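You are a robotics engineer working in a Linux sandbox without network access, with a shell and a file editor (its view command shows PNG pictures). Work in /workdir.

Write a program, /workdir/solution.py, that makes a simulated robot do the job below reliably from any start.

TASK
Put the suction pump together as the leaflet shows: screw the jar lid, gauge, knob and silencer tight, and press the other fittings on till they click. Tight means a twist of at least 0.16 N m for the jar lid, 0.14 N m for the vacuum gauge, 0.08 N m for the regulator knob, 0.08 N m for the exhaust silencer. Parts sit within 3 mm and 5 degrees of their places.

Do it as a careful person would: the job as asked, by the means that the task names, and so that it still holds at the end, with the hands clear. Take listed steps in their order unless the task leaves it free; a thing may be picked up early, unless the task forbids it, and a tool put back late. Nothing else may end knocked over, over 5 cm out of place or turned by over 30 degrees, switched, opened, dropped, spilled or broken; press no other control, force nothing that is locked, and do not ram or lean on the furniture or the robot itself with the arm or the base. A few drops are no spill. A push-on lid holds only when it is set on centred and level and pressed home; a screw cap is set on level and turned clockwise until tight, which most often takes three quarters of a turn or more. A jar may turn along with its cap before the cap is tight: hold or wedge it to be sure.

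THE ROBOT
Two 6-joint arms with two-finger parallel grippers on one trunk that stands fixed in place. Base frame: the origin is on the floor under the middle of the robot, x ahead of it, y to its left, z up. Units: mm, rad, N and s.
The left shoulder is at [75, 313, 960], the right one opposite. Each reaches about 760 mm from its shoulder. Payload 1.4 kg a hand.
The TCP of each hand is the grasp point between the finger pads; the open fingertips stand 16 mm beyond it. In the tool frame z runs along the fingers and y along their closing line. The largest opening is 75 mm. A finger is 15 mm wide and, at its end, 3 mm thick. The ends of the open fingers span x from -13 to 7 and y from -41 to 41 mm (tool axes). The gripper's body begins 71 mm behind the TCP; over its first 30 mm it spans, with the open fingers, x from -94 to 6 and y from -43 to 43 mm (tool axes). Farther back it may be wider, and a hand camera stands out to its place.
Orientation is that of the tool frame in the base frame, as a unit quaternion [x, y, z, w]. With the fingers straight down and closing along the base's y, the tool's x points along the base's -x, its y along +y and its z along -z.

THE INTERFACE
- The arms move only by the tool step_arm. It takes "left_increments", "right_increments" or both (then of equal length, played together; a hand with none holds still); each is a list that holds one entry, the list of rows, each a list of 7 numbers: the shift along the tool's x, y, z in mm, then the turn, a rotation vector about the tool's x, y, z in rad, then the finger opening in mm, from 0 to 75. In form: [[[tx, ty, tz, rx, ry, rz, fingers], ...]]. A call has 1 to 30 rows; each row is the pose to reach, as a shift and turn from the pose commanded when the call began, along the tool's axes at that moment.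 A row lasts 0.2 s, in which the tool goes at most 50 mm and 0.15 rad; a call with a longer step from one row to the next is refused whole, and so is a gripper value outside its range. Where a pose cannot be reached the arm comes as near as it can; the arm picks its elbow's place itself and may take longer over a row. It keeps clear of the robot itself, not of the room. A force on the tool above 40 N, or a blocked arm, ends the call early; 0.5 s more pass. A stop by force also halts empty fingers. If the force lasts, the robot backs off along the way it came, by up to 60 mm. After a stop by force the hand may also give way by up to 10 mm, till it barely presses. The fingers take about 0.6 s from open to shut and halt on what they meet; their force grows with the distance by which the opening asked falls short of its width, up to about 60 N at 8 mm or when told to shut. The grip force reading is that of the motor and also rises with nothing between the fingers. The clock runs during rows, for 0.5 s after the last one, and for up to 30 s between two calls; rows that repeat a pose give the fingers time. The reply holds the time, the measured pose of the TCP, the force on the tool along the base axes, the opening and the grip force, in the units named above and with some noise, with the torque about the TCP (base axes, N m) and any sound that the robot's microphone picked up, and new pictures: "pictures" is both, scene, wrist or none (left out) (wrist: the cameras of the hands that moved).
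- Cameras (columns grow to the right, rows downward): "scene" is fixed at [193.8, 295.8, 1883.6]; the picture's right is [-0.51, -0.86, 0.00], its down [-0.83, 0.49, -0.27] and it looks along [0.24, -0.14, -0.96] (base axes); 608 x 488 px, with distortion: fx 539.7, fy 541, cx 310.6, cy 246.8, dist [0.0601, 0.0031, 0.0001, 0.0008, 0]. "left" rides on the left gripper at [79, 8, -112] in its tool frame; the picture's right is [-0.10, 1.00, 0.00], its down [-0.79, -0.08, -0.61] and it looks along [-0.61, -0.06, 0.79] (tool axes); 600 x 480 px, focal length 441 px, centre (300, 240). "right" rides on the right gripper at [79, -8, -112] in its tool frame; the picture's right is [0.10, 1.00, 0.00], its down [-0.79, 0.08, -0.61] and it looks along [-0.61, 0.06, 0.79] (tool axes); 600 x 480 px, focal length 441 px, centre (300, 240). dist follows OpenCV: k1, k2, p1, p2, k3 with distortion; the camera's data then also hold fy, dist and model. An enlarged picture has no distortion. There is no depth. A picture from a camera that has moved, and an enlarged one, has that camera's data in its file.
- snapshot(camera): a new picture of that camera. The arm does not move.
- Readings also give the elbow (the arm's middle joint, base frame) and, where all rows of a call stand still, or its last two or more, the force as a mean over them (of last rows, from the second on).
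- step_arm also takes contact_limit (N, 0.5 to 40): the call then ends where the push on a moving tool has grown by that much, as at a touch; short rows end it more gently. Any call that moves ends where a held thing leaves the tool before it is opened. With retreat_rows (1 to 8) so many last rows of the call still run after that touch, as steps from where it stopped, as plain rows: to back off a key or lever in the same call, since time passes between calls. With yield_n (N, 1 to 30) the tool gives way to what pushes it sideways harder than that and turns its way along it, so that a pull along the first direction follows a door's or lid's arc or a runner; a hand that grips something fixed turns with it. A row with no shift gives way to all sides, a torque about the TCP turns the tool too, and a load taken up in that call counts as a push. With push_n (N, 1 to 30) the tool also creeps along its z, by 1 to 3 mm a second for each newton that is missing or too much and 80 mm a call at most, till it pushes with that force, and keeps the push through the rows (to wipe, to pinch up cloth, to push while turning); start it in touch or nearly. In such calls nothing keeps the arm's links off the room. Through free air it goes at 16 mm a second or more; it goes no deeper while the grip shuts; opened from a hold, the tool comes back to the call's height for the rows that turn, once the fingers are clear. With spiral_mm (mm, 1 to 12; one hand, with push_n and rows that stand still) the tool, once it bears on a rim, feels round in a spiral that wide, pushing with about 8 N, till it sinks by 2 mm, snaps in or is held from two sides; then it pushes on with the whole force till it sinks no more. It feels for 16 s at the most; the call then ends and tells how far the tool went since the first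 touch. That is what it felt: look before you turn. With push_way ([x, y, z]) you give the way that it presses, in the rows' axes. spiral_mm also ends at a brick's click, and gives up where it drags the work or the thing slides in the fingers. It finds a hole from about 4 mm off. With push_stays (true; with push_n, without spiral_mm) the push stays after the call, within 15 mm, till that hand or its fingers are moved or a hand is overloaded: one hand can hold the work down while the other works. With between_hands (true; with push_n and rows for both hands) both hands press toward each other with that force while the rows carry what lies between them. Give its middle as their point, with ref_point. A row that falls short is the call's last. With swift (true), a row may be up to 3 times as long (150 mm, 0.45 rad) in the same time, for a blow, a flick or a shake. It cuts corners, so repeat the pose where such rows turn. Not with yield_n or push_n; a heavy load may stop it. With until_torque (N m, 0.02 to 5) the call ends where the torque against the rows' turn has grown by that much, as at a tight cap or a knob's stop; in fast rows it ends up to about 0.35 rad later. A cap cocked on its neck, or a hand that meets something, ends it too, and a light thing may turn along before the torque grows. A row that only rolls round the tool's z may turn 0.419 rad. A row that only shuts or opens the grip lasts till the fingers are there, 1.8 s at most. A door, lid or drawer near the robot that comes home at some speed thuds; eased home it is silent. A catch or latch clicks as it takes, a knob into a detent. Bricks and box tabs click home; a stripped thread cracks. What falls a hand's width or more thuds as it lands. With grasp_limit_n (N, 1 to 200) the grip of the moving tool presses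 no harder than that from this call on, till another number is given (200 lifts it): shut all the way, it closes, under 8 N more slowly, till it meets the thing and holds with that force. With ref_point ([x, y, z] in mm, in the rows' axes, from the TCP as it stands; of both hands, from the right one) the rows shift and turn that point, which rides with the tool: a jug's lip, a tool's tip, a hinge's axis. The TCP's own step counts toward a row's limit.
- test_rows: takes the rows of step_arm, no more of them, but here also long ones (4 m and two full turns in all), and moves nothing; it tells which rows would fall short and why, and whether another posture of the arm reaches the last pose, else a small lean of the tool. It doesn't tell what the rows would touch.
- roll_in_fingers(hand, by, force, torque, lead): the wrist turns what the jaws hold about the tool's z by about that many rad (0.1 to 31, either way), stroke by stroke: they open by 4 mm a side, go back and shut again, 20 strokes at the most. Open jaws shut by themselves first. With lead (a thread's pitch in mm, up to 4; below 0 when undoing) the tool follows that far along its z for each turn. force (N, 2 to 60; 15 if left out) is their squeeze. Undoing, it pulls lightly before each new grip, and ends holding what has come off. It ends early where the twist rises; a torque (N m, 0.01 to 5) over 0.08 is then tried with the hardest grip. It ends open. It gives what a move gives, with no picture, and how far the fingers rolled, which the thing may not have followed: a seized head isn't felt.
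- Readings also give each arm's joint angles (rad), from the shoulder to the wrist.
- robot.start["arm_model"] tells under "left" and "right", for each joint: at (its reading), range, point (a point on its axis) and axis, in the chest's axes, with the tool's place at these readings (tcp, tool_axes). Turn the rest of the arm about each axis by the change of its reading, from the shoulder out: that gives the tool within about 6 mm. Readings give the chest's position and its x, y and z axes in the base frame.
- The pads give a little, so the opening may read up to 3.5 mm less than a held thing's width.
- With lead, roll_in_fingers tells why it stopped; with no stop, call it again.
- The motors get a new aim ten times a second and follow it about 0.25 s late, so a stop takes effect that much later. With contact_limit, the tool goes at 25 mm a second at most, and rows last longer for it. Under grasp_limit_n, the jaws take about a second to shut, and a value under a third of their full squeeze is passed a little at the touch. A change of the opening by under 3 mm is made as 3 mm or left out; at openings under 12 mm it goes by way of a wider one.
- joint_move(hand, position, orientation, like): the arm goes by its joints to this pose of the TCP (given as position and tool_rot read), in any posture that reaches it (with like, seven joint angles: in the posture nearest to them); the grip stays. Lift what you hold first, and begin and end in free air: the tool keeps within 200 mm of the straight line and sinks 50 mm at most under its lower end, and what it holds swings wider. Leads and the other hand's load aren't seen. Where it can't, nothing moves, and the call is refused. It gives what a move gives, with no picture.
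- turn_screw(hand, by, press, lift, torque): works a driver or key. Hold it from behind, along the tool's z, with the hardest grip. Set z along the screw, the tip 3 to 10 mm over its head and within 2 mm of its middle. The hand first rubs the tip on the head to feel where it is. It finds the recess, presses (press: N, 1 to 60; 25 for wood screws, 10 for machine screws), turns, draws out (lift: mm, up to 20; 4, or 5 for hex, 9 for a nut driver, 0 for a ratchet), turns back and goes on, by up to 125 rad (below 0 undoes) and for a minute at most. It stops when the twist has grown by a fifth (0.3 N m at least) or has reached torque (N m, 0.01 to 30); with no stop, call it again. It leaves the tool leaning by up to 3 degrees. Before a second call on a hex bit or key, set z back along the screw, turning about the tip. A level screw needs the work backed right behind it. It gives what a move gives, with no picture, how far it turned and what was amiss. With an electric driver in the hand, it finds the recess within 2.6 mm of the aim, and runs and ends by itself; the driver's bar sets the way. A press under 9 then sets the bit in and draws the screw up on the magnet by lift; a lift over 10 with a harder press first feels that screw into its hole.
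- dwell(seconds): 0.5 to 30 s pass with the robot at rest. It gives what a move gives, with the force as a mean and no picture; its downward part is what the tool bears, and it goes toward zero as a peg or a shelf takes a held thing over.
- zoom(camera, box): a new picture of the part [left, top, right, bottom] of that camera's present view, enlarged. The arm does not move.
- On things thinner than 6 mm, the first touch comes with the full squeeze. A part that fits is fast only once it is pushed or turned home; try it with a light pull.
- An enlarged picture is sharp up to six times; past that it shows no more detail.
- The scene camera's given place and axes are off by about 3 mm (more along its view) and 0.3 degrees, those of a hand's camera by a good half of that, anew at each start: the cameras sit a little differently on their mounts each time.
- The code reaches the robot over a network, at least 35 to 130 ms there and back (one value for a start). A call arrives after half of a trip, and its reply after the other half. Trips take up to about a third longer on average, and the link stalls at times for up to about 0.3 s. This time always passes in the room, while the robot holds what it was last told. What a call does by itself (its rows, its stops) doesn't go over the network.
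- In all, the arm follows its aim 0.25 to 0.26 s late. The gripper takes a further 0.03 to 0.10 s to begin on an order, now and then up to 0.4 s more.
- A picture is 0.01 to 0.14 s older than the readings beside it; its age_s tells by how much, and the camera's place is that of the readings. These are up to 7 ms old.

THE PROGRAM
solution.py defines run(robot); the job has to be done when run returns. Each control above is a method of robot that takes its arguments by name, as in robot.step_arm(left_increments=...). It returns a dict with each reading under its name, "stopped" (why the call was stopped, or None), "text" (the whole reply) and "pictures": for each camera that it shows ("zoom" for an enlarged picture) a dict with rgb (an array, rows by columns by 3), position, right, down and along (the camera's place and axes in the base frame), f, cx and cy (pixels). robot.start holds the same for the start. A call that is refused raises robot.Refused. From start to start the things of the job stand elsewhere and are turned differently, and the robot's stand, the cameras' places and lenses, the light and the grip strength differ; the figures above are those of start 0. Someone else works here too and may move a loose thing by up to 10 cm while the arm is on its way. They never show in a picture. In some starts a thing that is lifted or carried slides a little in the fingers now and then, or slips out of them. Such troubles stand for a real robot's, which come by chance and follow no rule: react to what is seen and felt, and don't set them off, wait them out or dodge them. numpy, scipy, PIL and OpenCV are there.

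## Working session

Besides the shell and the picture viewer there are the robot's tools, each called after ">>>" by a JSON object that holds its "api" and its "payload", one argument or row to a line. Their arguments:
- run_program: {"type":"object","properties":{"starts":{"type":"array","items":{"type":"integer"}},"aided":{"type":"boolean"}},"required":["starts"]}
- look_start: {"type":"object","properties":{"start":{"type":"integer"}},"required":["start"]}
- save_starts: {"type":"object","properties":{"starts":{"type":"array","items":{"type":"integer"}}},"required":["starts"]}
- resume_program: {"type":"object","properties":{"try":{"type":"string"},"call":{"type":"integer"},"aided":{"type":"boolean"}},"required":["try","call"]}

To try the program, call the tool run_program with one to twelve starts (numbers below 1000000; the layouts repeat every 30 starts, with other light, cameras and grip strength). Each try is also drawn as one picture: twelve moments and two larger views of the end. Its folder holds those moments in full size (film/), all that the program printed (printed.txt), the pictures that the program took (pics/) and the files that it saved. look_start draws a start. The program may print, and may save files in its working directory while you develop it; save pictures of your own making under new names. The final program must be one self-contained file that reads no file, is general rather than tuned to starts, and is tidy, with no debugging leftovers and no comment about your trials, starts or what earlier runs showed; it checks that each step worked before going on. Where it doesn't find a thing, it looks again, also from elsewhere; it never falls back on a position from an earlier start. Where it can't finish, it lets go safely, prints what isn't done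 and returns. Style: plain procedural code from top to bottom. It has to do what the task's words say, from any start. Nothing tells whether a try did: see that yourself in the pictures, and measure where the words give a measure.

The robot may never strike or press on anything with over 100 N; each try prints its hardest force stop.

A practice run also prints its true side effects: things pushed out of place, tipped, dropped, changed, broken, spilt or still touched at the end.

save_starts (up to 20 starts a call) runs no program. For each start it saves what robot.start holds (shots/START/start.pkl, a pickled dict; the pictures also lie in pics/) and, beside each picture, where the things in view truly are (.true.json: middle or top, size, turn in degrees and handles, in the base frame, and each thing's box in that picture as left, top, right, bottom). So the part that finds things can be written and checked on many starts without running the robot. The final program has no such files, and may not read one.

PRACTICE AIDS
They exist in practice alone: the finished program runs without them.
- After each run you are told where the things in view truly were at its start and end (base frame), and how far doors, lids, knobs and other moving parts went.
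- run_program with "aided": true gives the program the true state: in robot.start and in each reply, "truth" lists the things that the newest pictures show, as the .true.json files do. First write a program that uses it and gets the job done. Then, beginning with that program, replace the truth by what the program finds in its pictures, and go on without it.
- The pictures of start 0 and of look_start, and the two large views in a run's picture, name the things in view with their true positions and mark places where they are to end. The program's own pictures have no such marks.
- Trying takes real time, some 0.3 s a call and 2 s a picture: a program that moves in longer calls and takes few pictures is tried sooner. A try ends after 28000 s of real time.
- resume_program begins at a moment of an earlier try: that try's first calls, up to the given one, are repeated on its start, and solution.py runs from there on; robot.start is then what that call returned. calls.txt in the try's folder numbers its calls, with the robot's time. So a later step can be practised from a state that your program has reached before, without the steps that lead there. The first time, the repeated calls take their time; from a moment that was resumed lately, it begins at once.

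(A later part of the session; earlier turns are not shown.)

```bash
cd /workdir && cat src/f_plan.py src/g_hands.py
```

```text
# ---------------------------------------------------------------- how each part is held and where it goes

ANY, ACROSS = tuple(range(24)), (0, 12)
STEP = np.pi / 12
CHANGES = ("hand over", "set down", "hand over and back")
LEANS = np.radians((-150, -130, -110, -90, -70, -50, -33, -22, -11, 0, 10, 20, 30, 40, 48, 55, 63, 75, 90, 110, 130, 150, 180))


def hold(at, width, sides=ANY, cost=0.0, final=True, slack=26, roll=0.0):
    """A place for the pads on a part, the azimuths (in steps) that suit it, and whether the part can be fitted so."""
    return {"frame": pose(rot_x(roll), at), "width": width, "sides": list(sides), "cost": cost, "final": final, "slack": slack}


def job(way, on, at, entry, engaged, holds, squeeze=30, stands=True):
    """How a part is fitted, on what and where, how far above that it first touches, and under which height it is in."""
    return {"way": way, "on": on, "at": np.array(at, float), "entry": entry, "engaged": engaged, "holds": holds,
            "squeeze": squeeze, "stands": stands}


JOBS = {
    "jar": job("set", "pump", POCKET, 35, 4, [hold((0, 0, 70), 56, (0, 6, 12, 18)), hold((0, 0, 95), 48, cost=1)], 25),
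    "cage": job("set", "jar", (0, 0, 64), 36, 2.5, [hold((0, 0, 48), 24, slack=12), hold((0, 0, 12), 24, final=False)], 20),
    "ball": job("release", "cage", (0, 0, 49), 1, 4, [hold((0, 0, 11), 16)], 15, stands=False),
    "gasket": job("release", "cage", (0, 0, 38), 10, 7, [hold((0, 0, 5.5), 47), hold((0, 0, 8.5), 47, cost=0.7)], 5),
    "lid": job("screw", "jar", (0, 0, 89.6), 17.5, 8, [hold((0, 0, 15), 58)]),
    "silencer": job("screw", "pump", SILENCER_STUD, 11.5, 10.7, [hold((0, 0, 30), 25), hold((0, 0, 6), 21, final=False)]),
    "knob": job("screw", "pump", KNOB_STUD, 11.5, 10.7, [hold((0, 0, 21), 28), hold((0, 0, 3), 19.4, final=False)]),
    "gauge": job("screw", "pump", GAUGE_STUD, 11.5, 10.7, [hold((0, 0, 22), 43.6), hold((0, 0, 2), 22.8, final=False)]),
    "elbow": job("press", "lid", (0, -20.3, 26.3), 13.5, 10,
                 [hold((0, 0, 17), 14, (5, 6, 7, 17, 18, 19)), hold((0, -6.5, 19), 27, ACROSS, cost=1)]),
    "filter": job("press", "pump", FILTER_PORT, 12.2, 9.5, [hold((0, 0, 42.5), 10.8), hold((0, 0, 22), 44, cost=0.3)], stands=False),
    "holster": job("press", "pump", HOLSTER_SOCKET, 24.7, 18,
                   [hold((0, 0, 72), 23.6), hold((0, 0, 82), 23.6, cost=0.5), hold((0, 0, 30), 23.6, final=False)]),
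    "pipe": job("press", "pump", (-46.3, 0, DECK + 32), 14, 10.5,
                [hold((0, 0, 41.3), 11.8, ACROSS), hold((-41.5, 0, 10), 15.4, final=False), hold((41.5, 0, 10), 18, final=False)]
                + [hold((x, 0, 41.3), 11.8, ACROSS, 0.5, False, roll=np.pi / 2) for x in (-24, 24)], stands=False),
    "wand": job("press", "holster", (0, 0, 4), 81, 12, [hold((0, 0, 109), 14.8), hold((0, 0, 80), 14.8, final=False)], stands=False),
    "handle": job("press", "pump", (45.15, 59.9, DECK), 15.1, 11.5,
                  [hold((0, 0, 57), 17.4, ACROSS)] + [hold((x, 0, z), 15.8, final=False) for x in (-42, 42) for z in (23, 38)]
                  + [hold((x, 0, 58), 14, ACROSS, 0.5, False, roll=np.pi / 2) for x in (-23, 23)], stands=False),
}


def seat_poses(name):
    """The poses, alike by symmetry, in which a part may be put on."""
    base = pose_of(JOBS[name]["on"]) @ pose(None, JOBS[name]["at"])
    period = STEP if JOBS[name]["way"] == "screw" else KINDS[name]["period"] or STEP
    return base @ pose(rot_z(np.arange(0, 6.28, period)))


def grasps_of(name):
    """Tool poses in a part's frame, by hold, lean and azimuth."""
    R = rot_z(STEP * np.arange(24)) @ rot_y(-LEANS)[:, None] @ DOWN
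    return np.array([place["frame"] @ pose(R, -R @ PAD) for place in JOBS[name]["holds"]])


def grasp_costs(name):
    """What each grasp costs in itself; infinite where it doesn't suit or the hand would meet the part."""
    grasps = grasps_of(name)
    costs = np.full(grasps.shape[:3], np.inf)
    for k, place in enumerate(JOBS[name]["holds"]):
        balls = carried(grasps[k][:, place["sides"]], hand_balls(place["width"] + 3))
        costs[k][:, place["sides"]] = np.where(gap_to(balls, name, np.eye(4), 2) > -1, place["cost"], np.inf)
    return costs


def backed(T, distance=40):
    return T @ pose(None, (0, 0, -distance))


def pose_costs(hand, T, width, without):
    """What it costs to have the tool at each pose and to back out of it; infinite where it can't."""
    q = joints_at(hand, T)
    room = np.minimum(joint_room(hand, q), joint_room(hand, joints_at(hand, backed(T))))
    low = carried(T, BODY_BALLS)
    usable = (room > 0) & ((low[..., 2] - low[..., 3]).min(-1) > TABLE_Z + 3)
    costs = np.full(room.shape, np.inf)
    if usable.any():
        T, q, balls = T[usable], q[usable], hand_balls(width + 10)
        at = arm_balls(hand, q, balls)
        grown = at + np.where(at[..., 3:] > 10, (0, 0, 0, 4), 0)
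        beside = np.minimum(clearance(at + (0, 0, 9, 0), without, 14), clearance(carried(backed(T), balls), without, 14))
        downward = np.arccos(np.clip(-T[:, 2, 2], -1, 1))
        cost = (downward ** 2 + 0.4 * (q[:, 4] - np.pi / 2) ** 2 + 0.08 * q[:, 5] ** 2 + 0.05 / (room[usable] + 0.03)
                + 6 / np.maximum(beside, 1))
        costs[usable] = np.where((clearance(grown, without, 2) > -1.5) & (beside > 2), cost, np.inf)
    return costs


def lifting_costs(hand, T, rise):
    """Nothing where the tool can go straight up from each pose, else infinite."""
    return np.where(joint_room(hand, joints_at(hand, shifted(T, rise * UP))) > 0, 0, np.inf)


def stroke_lengths(costs):
    """For each azimuth, how many steps the tool can turn clockwise from there."""
    free = np.stack([np.roll(costs, k, -1) < np.inf for k in range(13)])
    return np.maximum(np.cumprod(free, 0).sum(0) - 1, 0)


def fitting_costs(hand, name, T, width):
    """What it costs to fit a part with the tool at poses that are listed by azimuth along the last axis."""
    work = JOBS[name]
    costs = pose_costs(hand, T, width, [name]) + lifting_costs(hand, T, work["entry"] + 24)
    if work["way"] == "screw":
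        costs[stroke_lengths(costs) < 1] = np.inf
    if work["way"] == "press":
        levers = np.nan_to_num(np.linalg.norm(jacobian(hand, joints_at(hand, T), PAD)[..., 2, 3:], axis=-1))
        costs += (levers / 170) ** 8
    return costs


def seat_costs(hand, name):
    """What it costs to fit a part with each grasp."""
    grasps, seats = grasps_of(name), seat_poses(name)
    costs = np.full(grasps.shape[:3], np.inf)
    for k, place in enumerate(JOBS[name]["holds"]):
        if place["final"]:
            costs[k] = fitting_costs(hand, name, seats[0] @ grasps[k], place["width"])
    if name == "ball":
        return np.full(costs.shape, costs.min())
    return np.min([np.roll(costs, k, -1) for k in range(0, 24, 24 // len(seats))], 0) + grasp_costs(name)


def pick_costs(hand, name, T):
    """What it costs to pick a part at pose T up with each grasp."""
    grasps, costs = grasps_of(name), grasp_costs(name)
    for k, place in enumerate(JOBS[name]["holds"]):
        suits = costs[k] < np.inf
        tools = T @ grasps[k][suits]
        costs[k][suits] += pose_costs(hand, tools, place["width"], [name]) + lifting_costs(hand, tools, 50)
    return costs


def cheapest(costs, count):
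    """The indices of the least finite costs, best first."""
    order = np.argsort(costs, axis=None)[:count]
    return [np.unravel_index(k, costs.shape) for k in order if costs.flat[k] < np.inf]


def best_seat(hand, name):
    """Which of a held part's seat poses suits the arm best, or None."""
    held, width = world["things"][name]["pose"], arms[hand]["opening"]
    if name == "ball":
        grasps = grasps_of(name)[0]
        for index in cheapest(fitting_costs(hand, name, seat_poses(name)[0] @ grasps, width), 1):
            R = grasps[index][:3, :3].T
            put(name, pose(R, apply(held, SHAPES[name]["middle"]) - R @ SHAPES[name]["middle"]), hand)
            return 0
    costs = fitting_costs(hand, name, shifted(seat_poses(name), UP) @ inverse(held), width - 2)
    return costs.argmin() if arms[hand]["hold"]["final"] and costs.min() < np.inf else None


# ---------------------------------------------------------------- changing the grasp


def plan_setting_down(hand, name, grasp, width, seats=None):
    """A pose in which a hand can stand a part on a free place, from where it can be taken to its seat, or None."""
    places = world["random"].uniform((180, -450, 0), (680, 600, 0), (2500, 3))
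    places = places[work_area(places, -30)]
    places[:, 2] = floor_height(places)
    reach = np.linalg.norm(SHAPES[name]["corners"][:, :2], axis=1).max()
    around = places[:, None] + np.vstack([circle(reach + 14, 16), circle(reach / 2, 6)])
    free = ((floor_height(around) == places[:, 2:]).all(1)
            & (clearance(np.concatenate([around + 7 * UP, 0 * around[..., :1]], -1), [name], 7) > 6))
    T = pose(rot_z(world["random"].uniform(0, 2 * np.pi, free.sum())), places[free])
    costs = pose_costs(hand, T @ grasp, width, [name]) + lifting_costs(hand, T @ grasp, 40) + np.abs(T[:, 1, 3]) / 150
    options = []
    for index in cheapest(costs, 30):
        onward = min((pick_costs(each, name, T[index]) + seats[each]).min() for each in HANDS) if seats else 0
        if onward < np.inf:
            options.append((costs[index] + onward, T[index]))
        if len(options) == 4:
            break
    return min(options, key=lambda option: option[0], default=(0, None))[1]


def room_beside(name, grasp, width, costs):
    """Adds to the costs of a second hand's grasps what the nearness of the first hand costs."""
    first = carried(grasp, np.vstack([hand_balls(width), hand_balls(width + 10)[:2 * len(FINGER_BALLS)]]))
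    grasps, costs = grasps_of(name), costs.copy()
    for k, place in enumerate(JOBS[name]["holds"]):
        apart = length(place["frame"][:3, 3] - apply(grasp, PAD)) > 14
        costs[k][(grasps[k][..., :3, 2] @ grasp[:3, 2] > 0.3) | (not apart)] = np.inf
        usable = costs[k] < np.inf
        if usable.any():
            balls = hand_balls(place["width"] + 14)
            balls[:, 3] *= 1.4
            gaps = gap_between(carried(grasps[k][usable], balls), first)
            costs[k][usable] += np.where(gaps > 2.5, 15 / np.maximum(gaps, 1), np.inf)
    return costs


def plan_meeting(hand, grasp, second):
    """A pose in the air at which both hands reach a part with their grasps, or None."""
    random = world["random"]
    T = pose(Rotation.from_quat(random.normal(size=(6000, 4))).as_matrix(), random.uniform((250, -120, 920), (480, 120, 1150), (6000, 3)))
    tools = {hand: T @ grasp, OTHER[hand]: T @ second}
    q = {each: joints_at(each, tools[each]) for each in HANDS}
    room = np.min([joint_room(each, joints_at(each, backed(tools[each], distance))) for each in HANDS for distance in (0, 45)], 0)
    for index in cheapest(np.where(room > 0.04, -room, np.inf), 40):
        balls = [arm_balls(each, q[each][index], BODY_BALLS) for each in HANDS]
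        both = np.vstack([each[4:] for each in balls])
        gaps = clearance(both), gap_between(balls[0][:10], balls[1]), gap_between(balls[1][:10], balls[0])
        if min(*gaps, (bulk_distance(TRUNK, both[:, :3]) - both[:, 3]).min()) > 35 and clearance(np.c_[T[index][None, :3, 3], 50]) > 40:
            return T[index]
    return None


def plan_handing_over(hand, name, grasp, width, seats, and_back):
    """The other hand's grasp and the part's pose for handing it over to be fitted, or to be handed back; or None."""
    costs = grasp_costs(name) + world["random"].uniform(0, 1, seats[hand].shape) if and_back else seats[OTHER[hand]]
    for index in cheapest(room_beside(name, grasp, width, costs), 8):
        second, place = grasps_of(name)[index], JOBS[name]["holds"][index[0]]
        T = plan_meeting(hand, grasp, second)
        if T is not None and (not and_back or plan_handing_over(OTHER[hand], name, second, place["width"], seats, False)):
            return index, T
    return None


def plan_change(way, hand, name, grasp, width, seats):
    """The other hand's grasp (None to set the part down) and the part's pose for one way of changing grasps, or None."""
    if way != "set down":
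        return plan_handing_over(hand, name, grasp, width, seats, way == "hand over and back")
    T = plan_setting_down(hand, name, grasp, width, seats) if JOBS[name]["stands"] else None
    return None if T is None else (None, T)


def choose_grasp(name):
    """The hand and grasp with which to pick a part up: one that also fits it, or else one that can be changed."""
    seats = {hand: seat_costs(hand, name) for hand in HANDS}
    picks = np.array([pick_costs(hand, name, pose_of(name)) for hand in HANDS])
    direct = picks + [seats[hand] for hand in HANDS]
    if direct.min() > picks.min() + min(seats[hand].min() for hand in HANDS) + 4:
        for way in CHANGES:
            for k, *index in cheapest(picks + world["random"].uniform(0, 1, picks.shape), 60)[::4]:
                index = tuple(index)
                if plan_change(way, HANDS[k], name, grasps_of(name)[index], JOBS[name]["holds"][index[0]]["width"], seats):
                    return HANDS[k], index, way
    for k, *index in cheapest(direct, 1):
        return HANDS[k], tuple(index), None
    raise Setback("no grasp suits it")

# ---------------------------------------------------------------- fine moves

LANDING = np.array([0.002, 0.004, 0.004, 0.003, 0.003, 0.003])
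IN_HAND = (3, 0.5, 3, 0.03, 0.08, 0.05)
SEATED = (1, 1, 3, 0.01, 0.01, 0.05)


def look(hand, spreads, blurs=MEDIUM):
    """Fits things to a new picture, and corrects the arm's pose by where the pump and the trays show in it."""
    view = snap(hand)
    anchors = {name: SETTLED if name in LANDMARKS else FIXED for name in LANDMARKS + tuple(world["fitted"])}
    before = {name: world["things"][name]["pose"] for name in spreads}
    support = fit([view], {**anchors, **spreads}, blurs)
    for name, old in before.items():
        if not KINDS[name]["period"]:
            T = world["things"][name]["pose"]
            T[:3, :3] = swing(old[:3, 2], T[:3, 2]) @ old[:3, :3]
    arms[hand]["error"] = view["error"]
    return view, support


def trim(hand, goal, point, weights):
    """Brings the tool nearer to a goal pose with as few joints as will do, while friction holds the others."""
    arm, offset, stuck = arms[hand], pose(None, apply(inverse(goal), point)), np.zeros(6)
    for _ in range(4):
        here, before = tool_pose(arm), arm["q"]
        miss = weights * difference(goal @ offset, here @ offset)
        effects = weights[:, None] * jacobian(hand, true_joints(hand), offset[:3, 3])
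        options = [(miss @ miss - 0.6, None)]
        for count in (1, 2, 3, 4):
            for joints in map(list, combinations(range(6), count)):
                step = np.zeros(6)
                step[joints] = np.linalg.lstsq(effects[:, joints], miss, rcond=None)[0]
                options.append((((effects @ step - miss) ** 2).sum() + ((effects * LANDING)[:, joints] ** 2).sum() / 2, step))
        step = min(options, key=lambda option: option[0])[1]
        if step is None:
            return
        lead = np.sign(step) * (1 + 0.25 * np.maximum(stuck * np.sign(step), 0))
        drive(hand, [holding(hand, before + step, lead)] * 2)
        stuck += np.sign(step) * (np.abs(arm["q"] - before) < 0.4 * np.abs(step))


def bear(hand, force, rows=4):
    """Makes the arm, where it is, push with a force."""
    arm = arms[hand]
    arm["push"] = force
    goal = holding(hand, arm["q"])
    drive(hand, np.vstack([np.linspace(arm["command"], goal, rows)[1:], goal]))


# ---------------------------------------------------------------- picking up


def backed(T, distance=40):
    return T @ pose(None, (0, 0, -distance))


def choose_grasp(name):
    costs = np.array([pick_costs(hand, name, pose_of(name)) + seat_costs(hand, name) for hand in HANDS])
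    if costs.min() == np.inf:
        raise Setback(f"no grasp suits the {name}")
    k, *index = np.unravel_index(costs.argmin(), costs.shape)
    return HANDS[k], tuple(index)


def roomy_opening(T, name, width, slack=26):
    """The widest useful opening at which the fingers keep clear of other things."""
    openings = np.minimum(width + np.linspace(slack, 10, 4), 75)
    gaps = [clearance(carried(shifted(T, 9 * UP), hand_balls(opening)), [name], 5) for opening in openings]
    return float(openings[np.argmax(gaps)])


def clear_away(hand):
    if length(true_joints(hand) - PARKED) > 0.3:
        travel(hand, PARKED, rest=0)


def pick(name):
    hand, index = choose_grasp(name)
    grasp, place = grasps_of(name)[index], JOBS[name]["holds"][index[0]]
    clear_away(OTHER[hand])
    arms[hand]["grip"] = roomy_opening(pose_of(name) @ grasp, name, place["width"], place["slack"])
    travel(hand, joints_at(hand, backed(pose_of(name) @ grasp)))
    look(hand, {name: RESTING}, WIDE[1:])
    goal = pose_of(name) @ grasp
    glide(hand, [backed(goal, 30), goal])
    trim(hand, goal, apply(goal, PAD), np.array([0.8, 0.8, 0.8, 15, 15, 15]))
    set_grip(hand, 0, JOBS[name]["squeeze"])
    if not any(-5 < arms[hand]["opening"] - other["width"] < 2.5 for other in JOBS[name]["holds"]):
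        raise Setback(f"the {name} isn't in the fingers as it should be")
    pass_to(name, hand)
    T = world["things"][name]["pose"]
    T[1, 3] -= apply(T, place["at"])[1]
    glide(hand, [shifted(tool_pose(arms[hand]), 50 * UP)], rest=0)
    return hand


# ---------------------------------------------------------------- putting on


def best_seat(hand, name):
    """Which of a held part's seat poses suits the arm best, or None."""
    held, width = world["things"][name]["pose"], arms[hand]["opening"]
    if name == "ball":
        grasps = grasps_of(name)[0]
        costs = fitting_costs(hand, name, seat_poses(name)[0] @ grasps, width)
        R = grasps[np.unravel_index(costs.argmin(), costs.shape)][:3, :3].T
        put(name, pose(R, apply(held, SHAPES[name]["middle"]) - R @ SHAPES[name]["middle"]), hand)
        return 0 if costs.min() < np.inf else None
    costs = fitting_costs(hand, name, seat_poses(name) @ inverse(held), width)
    return costs.argmin() if costs.min() < np.inf else None


def tool_over(name, seat, height):
    return shifted(seat_poses(name)[seat], height * UP) @ inverse(world["things"][name]["pose"])


def offset_of(name):
    """Where a part is in relation to its seat."""
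    return pose_of(name)[:3, 3] - seat_poses(name)[0][:3, 3]


def lead_in(hand, name, seat):
    """Holds a part just over its seat, looks, and lets it down gently."""
    entry = JOBS[name]["entry"]
    glide(hand, [tool_over(name, seat, entry + 16), tool_over(name, seat, entry + 5)], rest=2)
    look(hand, {name: IN_HAND})
    weights = np.array([1.3, 1.3, 0.2, 25, 25, 50 if KINDS[name]["period"] else 1])
    trim(hand, tool_over(name, seat, entry + 5), pose_of(name)[:3, 3], weights)
    glide(hand, [tool_over(name, seat, entry + 2), tool_over(name, seat, max(entry - 16, -4))], 4)


def let_go(hand, name):
    T = tool_pose(arms[hand])
    set_grip(hand, roomy_opening(T, name, arms[hand]["opening"]))
    glide(hand, [backed(T)], rest=2)


def turned(T, centre, angle):
    """A pose turned about the vertical through a point."""
    return pose(None, centre) @ pose(rot_z(angle)) @ pose(None, -centre) @ T
```

```bash
cd /workdir && cat dev/h.py dev/wrap.py dev/pl.py dev/pl2.py dev/lk.py dev/sv.py dev/t3.py; echo ------; cat solution.py
```

```text
"""dev harness: exec all src files into the caller's namespace"""
import glob,pickle,sys,time,os
for _f in sorted(glob.glob('/workdir/src/*.py')): exec(compile(open(_f).read(),_f,'exec'))
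np.set_printoptions(precision=2,suppress=True,linewidth=200)
from PIL import Image
LONG={'pump':'pump unit','jar':'collection jar','cage':'float cage','ball':'float ball','gasket':'jar gasket','holster':'wand holster','wand':'suction wand','lid':'jar lid','elbow':'patient elbow','filter':'bacteria filter','pipe':'link pipe','gauge':'vacuum gauge','knob':'regulator knob','silencer':'exhaust silencer','handle':'carrying handle','jar tray':'jar tray','fittings tray':'fittings tray','leaflet':'suction pump leaflet'}
CN='BARE TEAL CREAM DARK BLUE BRASS WHITE GREY GLASS RED ORANGE YELLOW GREEN PURPLE SKY BRONZE STEEL BLACK PAPER'.split()
def hcat(ims):
    h=max(i.shape[0] for i in ims)
    return np.hstack([np.pad(i,((0,h-i.shape[0]),(0,3),(0,0))) for i in ims])
def vcat(ims):
    h=max(i.shape[1] for i in ims)
    return np.vstack([np.pad(i,((0,3),(0,h-i.shape[1]),(0,0))) for i in ims])
def grid(ims,cols): return vcat([hcat(ims[i:i+cols]) for i in range(0,len(ims),cols)])
def show(im,name='/workdir/v/a.png'): Image.fromarray(im).save(name)
def drawn(view,names=None,scale=1,box=None,fingers=False,spacing=3):
    im=np.clip(255*(np.maximum(view['image'],0)/170)**0.75,0,255).astype(np.uint8)
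    o=np.zeros(2)
    if box is not None:
        cx,cy,r=box;o=np.rint([cx-r,cy-r]);r=int(r)
        im=cv2.warpAffine(im,np.array([[1,0,-o[0]],[0,1,-o[1]]],float),(2*r,2*r))
    im=cv2.resize(im,None,fx=scale,fy=scale,interpolation=cv2.INTER_CUBIC)
    C=inverse(camera_pose(view))
    ls=[outline(view,SHAPES[n],C@pose_of(n,view),solids_in(view,[n]),spacing) for n in (world['things'] if names is None else names) if n in world['things']]
    if fingers: ls.append(outline(view,view['fingers'],inverse(mount(view['hand'])),[],4,False))
    for l in ls:
        for u in ((l['uv']-o+0.5)*scale).astype(int):
            if 0<=u[0]<im.shape[1]-1 and 0<=u[1]<im.shape[0]-1:
                im[u[1],u[0]]=(255,0,255)
                if scale>1.9: im[u[1]:u[1]+2,u[0]:u[0]+2]=(255,0,255)
    return im
def crop(view,name,size=300,names=None,pad=1.15):
    P=apply(inverse(camera_pose(view))@pose_of(name,view),SHAPES[name]['middle']);u=project(view,P);r=int(np.clip(pad*SHAPES[name]['radius']*view['f']/max(P[2],30),25,300))
    return drawn(view,[name] if names is None else names,size/2/r,(u[0],u[1],r))
def truth_pose(t,name):
    R=rot_z(np.radians(t['yaw']));p=np.array(t['centre'])-R@SHAPES[name]['middle'];p[2]=t['foot_top_z'][0]
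    return pose(R,p)
def blank():
    world.clear();world['things']={}
    for h in HANDS: arms[h]=dict(hand=h,calibration=np.zeros(len(CALIBRATION_SPREAD)),gain=np.ones(3,np.float32),error=np.zeros(6),lag=np.zeros(6),levers=np.zeros(6),q=np.array([-.7,-.15,1.9,1.4,1.57,0]),opening=75)
def load009(st):
    truth,out=pickle.load(open(f'/workdir/runs/009_start{st}/z.pkl','rb'))
    blank();views=[]
    for h,T,r in out:
        q=np.delete(r[h+'_joint angles'],2);a=arms[h]
        a['lag']=np.clip(a['lag']+(q-a['q'])/.003,-1,1);a['q']=q;a['levers']=weight_levers(h,q);a['opening']=r[h+'_opening']
        views.append(make_view(h,r['pictures'][h]))
    for h in HANDS: balance_colours(h,[v for v in views if v['hand']==h])
    return truth,views
def load011(st):
    truth,out=pickle.load(open(f'/workdir/runs/011_start{st}/z.pkl','rb'))
    blank();views=[]
    for h,T,r,n,z in out:
        q=np.delete(r[h+'_joint angles'],2);a=arms[h]
        a['lag']=np.clip(a['lag']+(q-a['q'])/.003,-1,1);a['q']=q;a['levers']=weight_levers(h,q);a['opening']=r[h+'_opening']
        views.append(make_view(h,r['pictures'][h]));views[-1].update(target=n,zoom=z,opening=a['opening'],cam={k:v for k,v in r['pictures'][h].items() if k!='rgb'})
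    for h in HANDS: balance_colours(h,[v for v in views if v['hand']==h])
    return truth,views
def report(views):
    for h in HANDS:
        c=arms[h]['calibration'];k=np.array([1,1,1,1e3,1e3,1e3])
        print('   ',(c[OFFSET]*1e3).round(),(c[PLAY]*1e3).round(1),(c[MOUNT]*k).round(1),(c[ROOT]*k).round()[:5],(c[SAG][1:5]*1e3).round(),'err',(np.std([v['error'] for v in views if v['hand']==h],0)*1e3).round(1))
def zoomed(v):
    z=v['zoom'];s=z['f']/v['f'];c=np.array([z['cx'],z['cy']])-.5;h,w=z['rgb'].shape[:2]
    M=np.array([[s,0,c[0]-s*v['c'][0]],[0,s,c[1]-s*v['c'][1]]])
    return {**v,'f':z['f'],'c':c,'error':v['error'].copy(),'image':cv2.GaussianBlur(z['rgb'].astype(np.float32),(0,0),0.7)*arms[v['hand']]['gain'],'clear':cv2.warpAffine(v['clear'].astype(np.uint8),M,(w,h))>0}

def loadcal(st,tag='cal'):
    truth,views=load011(st) if st in (0,2,6,10) else load009(st)
    w,a,errs=pickle.load(open(f'/workdir/dev/{tag}{st}.pkl','rb'));world.update(w);arms.update(a)
    for v,e in zip(views,errs): v['error']=e
    return truth,views
def savecal(st,views,tag='cal'): pickle.dump((world,arms,[v['error'] for v in views]),open(f'/workdir/dev/{tag}{st}.pkl','wb'))
STARTS=(0,2,6,10,1,3,4,5,7,8,9,11,13,15,18)
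ORDER=('ball','gasket','lid','knob','wand','silencer','elbow','pipe','jar','holster','cage','filter','gauge','handle')
def versus(truth,n):
    t=truth[LONG[n]];tray='jar tray' if t['centre'][1]>100 else 'fittings tray';G=truth_pose(truth[tray],tray)@inverse(pose_of(tray))
    T=G@pose_of(n);d=apply(T,SHAPES[n]['middle'])-t['centre']
    return d,np.degrees(tilt(T))-t.get('tilt',0),np.degrees(wrapped(heading(T)-np.radians(t['yaw']),KINDS[n]['period'])) if KINDS[n]['period'] else 0
def loadraw(st):
    f=sorted(glob.glob(f'/workdir/runs/01[45]_start{st}/z.pkl')+glob.glob(f'/workdir/data/scan{st}.pkl'))[-1]
    truth,raw=pickle.load(open(f,'rb'));blank();views=[];world.update({'unseen top':900,'random':np.random.default_rng(0),'heard':''})
    for h,a,p in raw:
        arms[h].update(a);arms[h]['opening']=float(a['opening']);views.append(make_view(h,p))
    for h in HANDS: balance_colours(h,[v for v in views if v['hand']==h]);arms[h].update(q=PARKED.copy(),grip=75)
    return truth,views
RAWS=(0,1,2,3,4,7,8,9,11,13)
def loadworld(st,tag):
    truth,views=loadraw(st)
    w,a,errs=pickle.load(open(f'/workdir/dev/{tag}{st}.pkl','rb'));world.update(w);arms.update(a)
    for v,e in zip(views,errs): v['error']=e
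    return truth,views
"""dev wrapper: exec after h.py. Proxy logs all calls; checkpoints; diagnostics."""
import json,copy
class Proxy:
    def __init__(s,robot): s.r=robot;s.start=robot.start;s.Refused=robot.Refused;s.n=0;s.log=[];s.t=robot.start.get('t',0);s.real=0;s.last=robot.start;s.truth={t['name']:t for t in robot.start.get('truth',[])}
    def __getattr__(s,name):
        def call(**kw):
            t0=time.time();s.n+=1
            r=getattr(s.r,name)(**kw);s.real+=time.time()-t0;s.t=r.get('t',s.t)
            for t in r.get('truth',[]): s.truth[t['name']]=t
            s.log.append((name,kw,{k:v for k,v in r.items() if k!='pictures'}))
            s.last=r
            return r
        return call
def say(*a): print('%4.0f #%d'%(world['robot'].t,world['robot'].n),*a,flush=True)
def state(): return copy.deepcopy(({k:v for k,v in world.items() if k not in('robot','views')},arms))
def checkpoint(tag):
    R=world['robot'];pickle.dump((state(),R.n,R.truth),open(f'cp_{tag}.pkl','wb'));say('checkpoint',tag)
def restore(robot,path):
    (w,a),n,truth=pickle.load(open(path,'rb'));world.update(w);arms.update(a);[a.setdefault('push',np.zeros(3)) for a in arms.values()];world['robot']=robot;robot.n=n;robot.truth={**truth,**robot.truth}
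LOOKS=[];MOVES=[]
def off_truth(n):
    tr=world['robot'].truth
    if LONG[n] not in tr or n not in world['things']: return ''
    ref=min(LANDMARKS,key=lambda l:length(middle_of(l)-middle_of(n)))
    if LONG[ref] not in tr: return ''
    t=tr[LONG[n]];G=truth_pose(tr[LONG[ref]],ref);G[2,3]=TABLE_Z;T=G@inverse(pose_of(ref))@pose_of(n)
    return 'd%s tilt %.0f/%s'%((apply(T,SHAPES[n]['middle'])-t['centre']).round(1),np.degrees(tilt(T)),t.get('tilt'))
_look=look
def look(hand,spreads,*a,**k):
    before=state()
    view,support=_look(hand,spreads,*a,**k)
    LOOKS.append(({**view,'image':view['image'].astype(np.float16)},before,state(),dict(spreads),copy.deepcopy(world['robot'].truth)))
    say('look%d'%(len(LOOKS)-1),hand[0],*['%s %.2f/%d %s'%(n,*support[n],off_truth(n)) for n in spreads],'pump %.2f/%d'%support['pump'],'e',(view['error']*1e3).round().astype(int))
    return view,support
_drive=drive
def drive(hand,commands,**o):
    a=arms[hand];q0=a['q'].copy();c0=a['command'].copy();h=len(world['heard'])
    try: _drive(hand,commands,**o)
    finally:
        MOVES.append(dict(n=world['robot'].n,hand=hand,q0=q0,c0=c0,q=a['q'].copy(),c=a['command'].copy(),push=a['push'].copy(),rows=len(commands),by=sys._getframe(1).f_code.co_name))
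        x=[l for l in world['robot'].last['text'].splitlines() if not l.startswith(('left_','right_','chest','t:','left joints','right joints'))]
        if x: say('TEXT',x)
_trim=trim
def trim(hand,goal,point,weights):
    o=pose(None,apply(inverse(goal),point));f=lambda:difference(goal@o,tool_pose(arms[hand])@o)[:3].round(1)
    a=f();n=world['robot'].n;_trim(hand,goal,point,weights);say('trim',a,'->',f(),world['robot'].n-n)
def dump():
    pickle.dump(LOOKS,open('looks.pkl','wb'));pickle.dump((MOVES,world['robot'].log),open('log.pkl','wb'))
exec(open('/workdir/dev/h.py').read())
for st in map(int,sys.argv[1:]):
    blank();w,a,_=pickle.load(open(f'dev/sv{st}.pkl','rb'));world.update(w);arms.update(a);t0=time.time();o=[];world['unseen top']=680
    for n in PARTS:
        t1=time.time()
        try: h,k,way=choose_grasp(n);o.append('%s:%s%d/%d%s'%(n[:4],h[0].upper(),k[0],round(np.degrees(LEANS[k[1]])),'[%s %.0fs]'%(way,time.time()-t1) if way else ''))
        except Setback: o.append(n+':NONE')
        put(n,pose(None,JOBS[n]['at'] if n!='ball' else (0,0,3)),JOBS[n]['on'])
    print(st,round(time.time()-t0),*o)
exec(open('/workdir/dev/h.py').read())
import json
def truthworld(st):
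    tr={}
    for f in glob.glob(f'/workdir/shots/{st}/pics/*.true.json'):
        d=json.load(open(f));d=d if isinstance(d,list) else d.get('things',d)
        tr.update({t['name']:t for t in d})
    blank();world.update({'unseen top':680,'random':np.random.default_rng(0),'fitted':[]})
    for h in HANDS: arms[h].update(q=PARKED.copy(),grip=75)
    for n in LANDMARKS+('leaflet',):
        if LONG[n] in tr: T=truth_pose(tr[LONG[n]],n);T[2,3]=740;put(n,T)
    return tr
if __name__=='__main__':
  for st in range(20):
    truthworld(st);o=[]
    for n in PARTS:
        S={h:seat_costs(h,n)+grasp_costs(n) for h in HANDS}
        def f(h):
            ok=LEANS[(S[h]<np.inf).any((0,2))]
            return '' if not len(ok) else h[0].upper()+('' if np.abs(ok).min()<.75 else '%d'%np.degrees(np.abs(ok).min()))
        t=f('left')+f('right')
        if t!='LR': o.append(n[:4]+':'+(t or '---'))
        put(n,pose(None,JOBS[n]['at'] if n!='ball' else (0,0,3)),JOBS[n]['on'])
    print(st,pose_of('pump')[:2,3].round(),round(np.degrees(heading(pose_of('pump')))),'' if 'leaflet' in world['things'] else 'noleaf',*o)
"""lk.py RUN i j k: draw looks"""
exec(open('/workdir/dev/h.py').read())
L=pickle.load(open(glob.glob(f'/workdir/runs/{sys.argv[1]}*/looks.pkl')[0],'rb'));ims=[]
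ids=list(map(int,sys.argv[2:]))
for i in ids:
    v,b,(w,a),sp,tr=L[i];world.clear();world.update(w);arms.update(a);v['image']=v['image'].astype(np.float32)
    ims.append(drawn(v,scale=1 if len(ids)<3 else 0.7)[:400 if len(ids)<3 else 280])
if os.path.exists('/workdir/v/a.png'): os.remove('/workdir/v/a.png')
show(grid(ims,3))
exec(open('/workdir/dev/h.py').read())
for st in map(int,sys.argv[1:]):
    truth,views=loadraw(st);t0=time.time()
    for h in HANDS: calibrate_roughly(h,[v for v in views if v['hand']==h])
    assert find_landmarks(views);find_leaflet(views)
    found=[n for n in SEARCH_ORDER if find(n,views)]
    fit(views,{**dict.fromkeys(LANDMARKS,STANDING),**dict.fromkeys(found,RESTING)},(3,1.6,1,1),True)
    found+=[n for n in SEARCH_ORDER if n not in found and find(n,views)]
    E=np.array([np.r_[versus(truth,n)] for n in found])
    print(st,round(time.time()-t0),len(found),[round(np.degrees(heading(pose_of(n)))) for n in TRAYS],pose_of(TRAYS[0])[1,3].round(),E.mean(0)[:3].round(1),E.std(0)[:3].round(1),[(n,e.round().tolist()) for n,e in zip(found,E) if length(e[:3])>3 or abs(e[3])>2.5 or abs(e[4])>5])
    savecal(st,views,'sv')
exec(open('/workdir/dev/h.py').read())
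import copy
L=pickle.load(open(glob.glob(f'/workdir/runs/{sys.argv[1]}*/looks.pkl')[0],'rb'));ims=[]
for i in sys.argv[2:]:
    v,(w0,a0),(w,a),sp,tr=L[int(i)];v['image']=v['image'].astype(np.float32);n=list(sp)[0]
    world.clear();world.update(copy.deepcopy(w));arms.update(copy.deepcopy(a))
    print(i,n,difference(w['things'][n]['pose'],w0['things'][n]['pose'])*(1,1,1,57,57,57))
    ims.append(crop(v,n,320))
if os.path.exists('v/a.png'): os.remove('v/a.png')
show(grid(ims,4))
------
exec(open('/workdir/dev/h.py').read());exec(open('/workdir/dev/wrap.py').read())
import traceback
def run(robot):
    robot=Proxy(robot);sys.stdout=open('o.txt','w')
    try:
        restore(robot,'/workdir/runs/024_start2/cp_knobon.pkl');name='knob';hand='right';a=arms[hand]
        def tell(tag):
            r=robot.last;robot.snapshot(camera=hand);t=robot.truth[LONG[name]]
            say(tag,'tool %.0f'%np.degrees(heading(tool_pose(a)@pose(rot_z(np.pi/2)))),'part',t['yaw'],t['foot_top_z'][0],t['tilt'],offset_of(name).round(1),'F',a['force'].round(),'M',r[hand+'_moment'])
        T=shifted(tool_pose(a),-offset_of(name));c=seat_poses(name)[0][:3,3]
        for f in (8,14,20): bear(hand,-f*UP);tell('push %d'%f)
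        bear(hand,0*UP)
        for i in range(3):
            glide(hand,[shifted(T,17*UP)],4);tell('up')
            trim(hand,shifted(T,17*UP),pose_of(name)[:3,3],np.array([1.3,1.3,.2,25,25,1]))
            glide(hand,[shifted(T,0*UP)],4);tell('down')
        a['push']=-4*UP
        glide(hand,turned(shifted(T,8*UP),c,STEP*np.linspace(.2,1.5,4)),20);tell('ccw')
    except Exception: print(traceback.format_exc()[-900:])
    dump();sys.stdout.flush()
```

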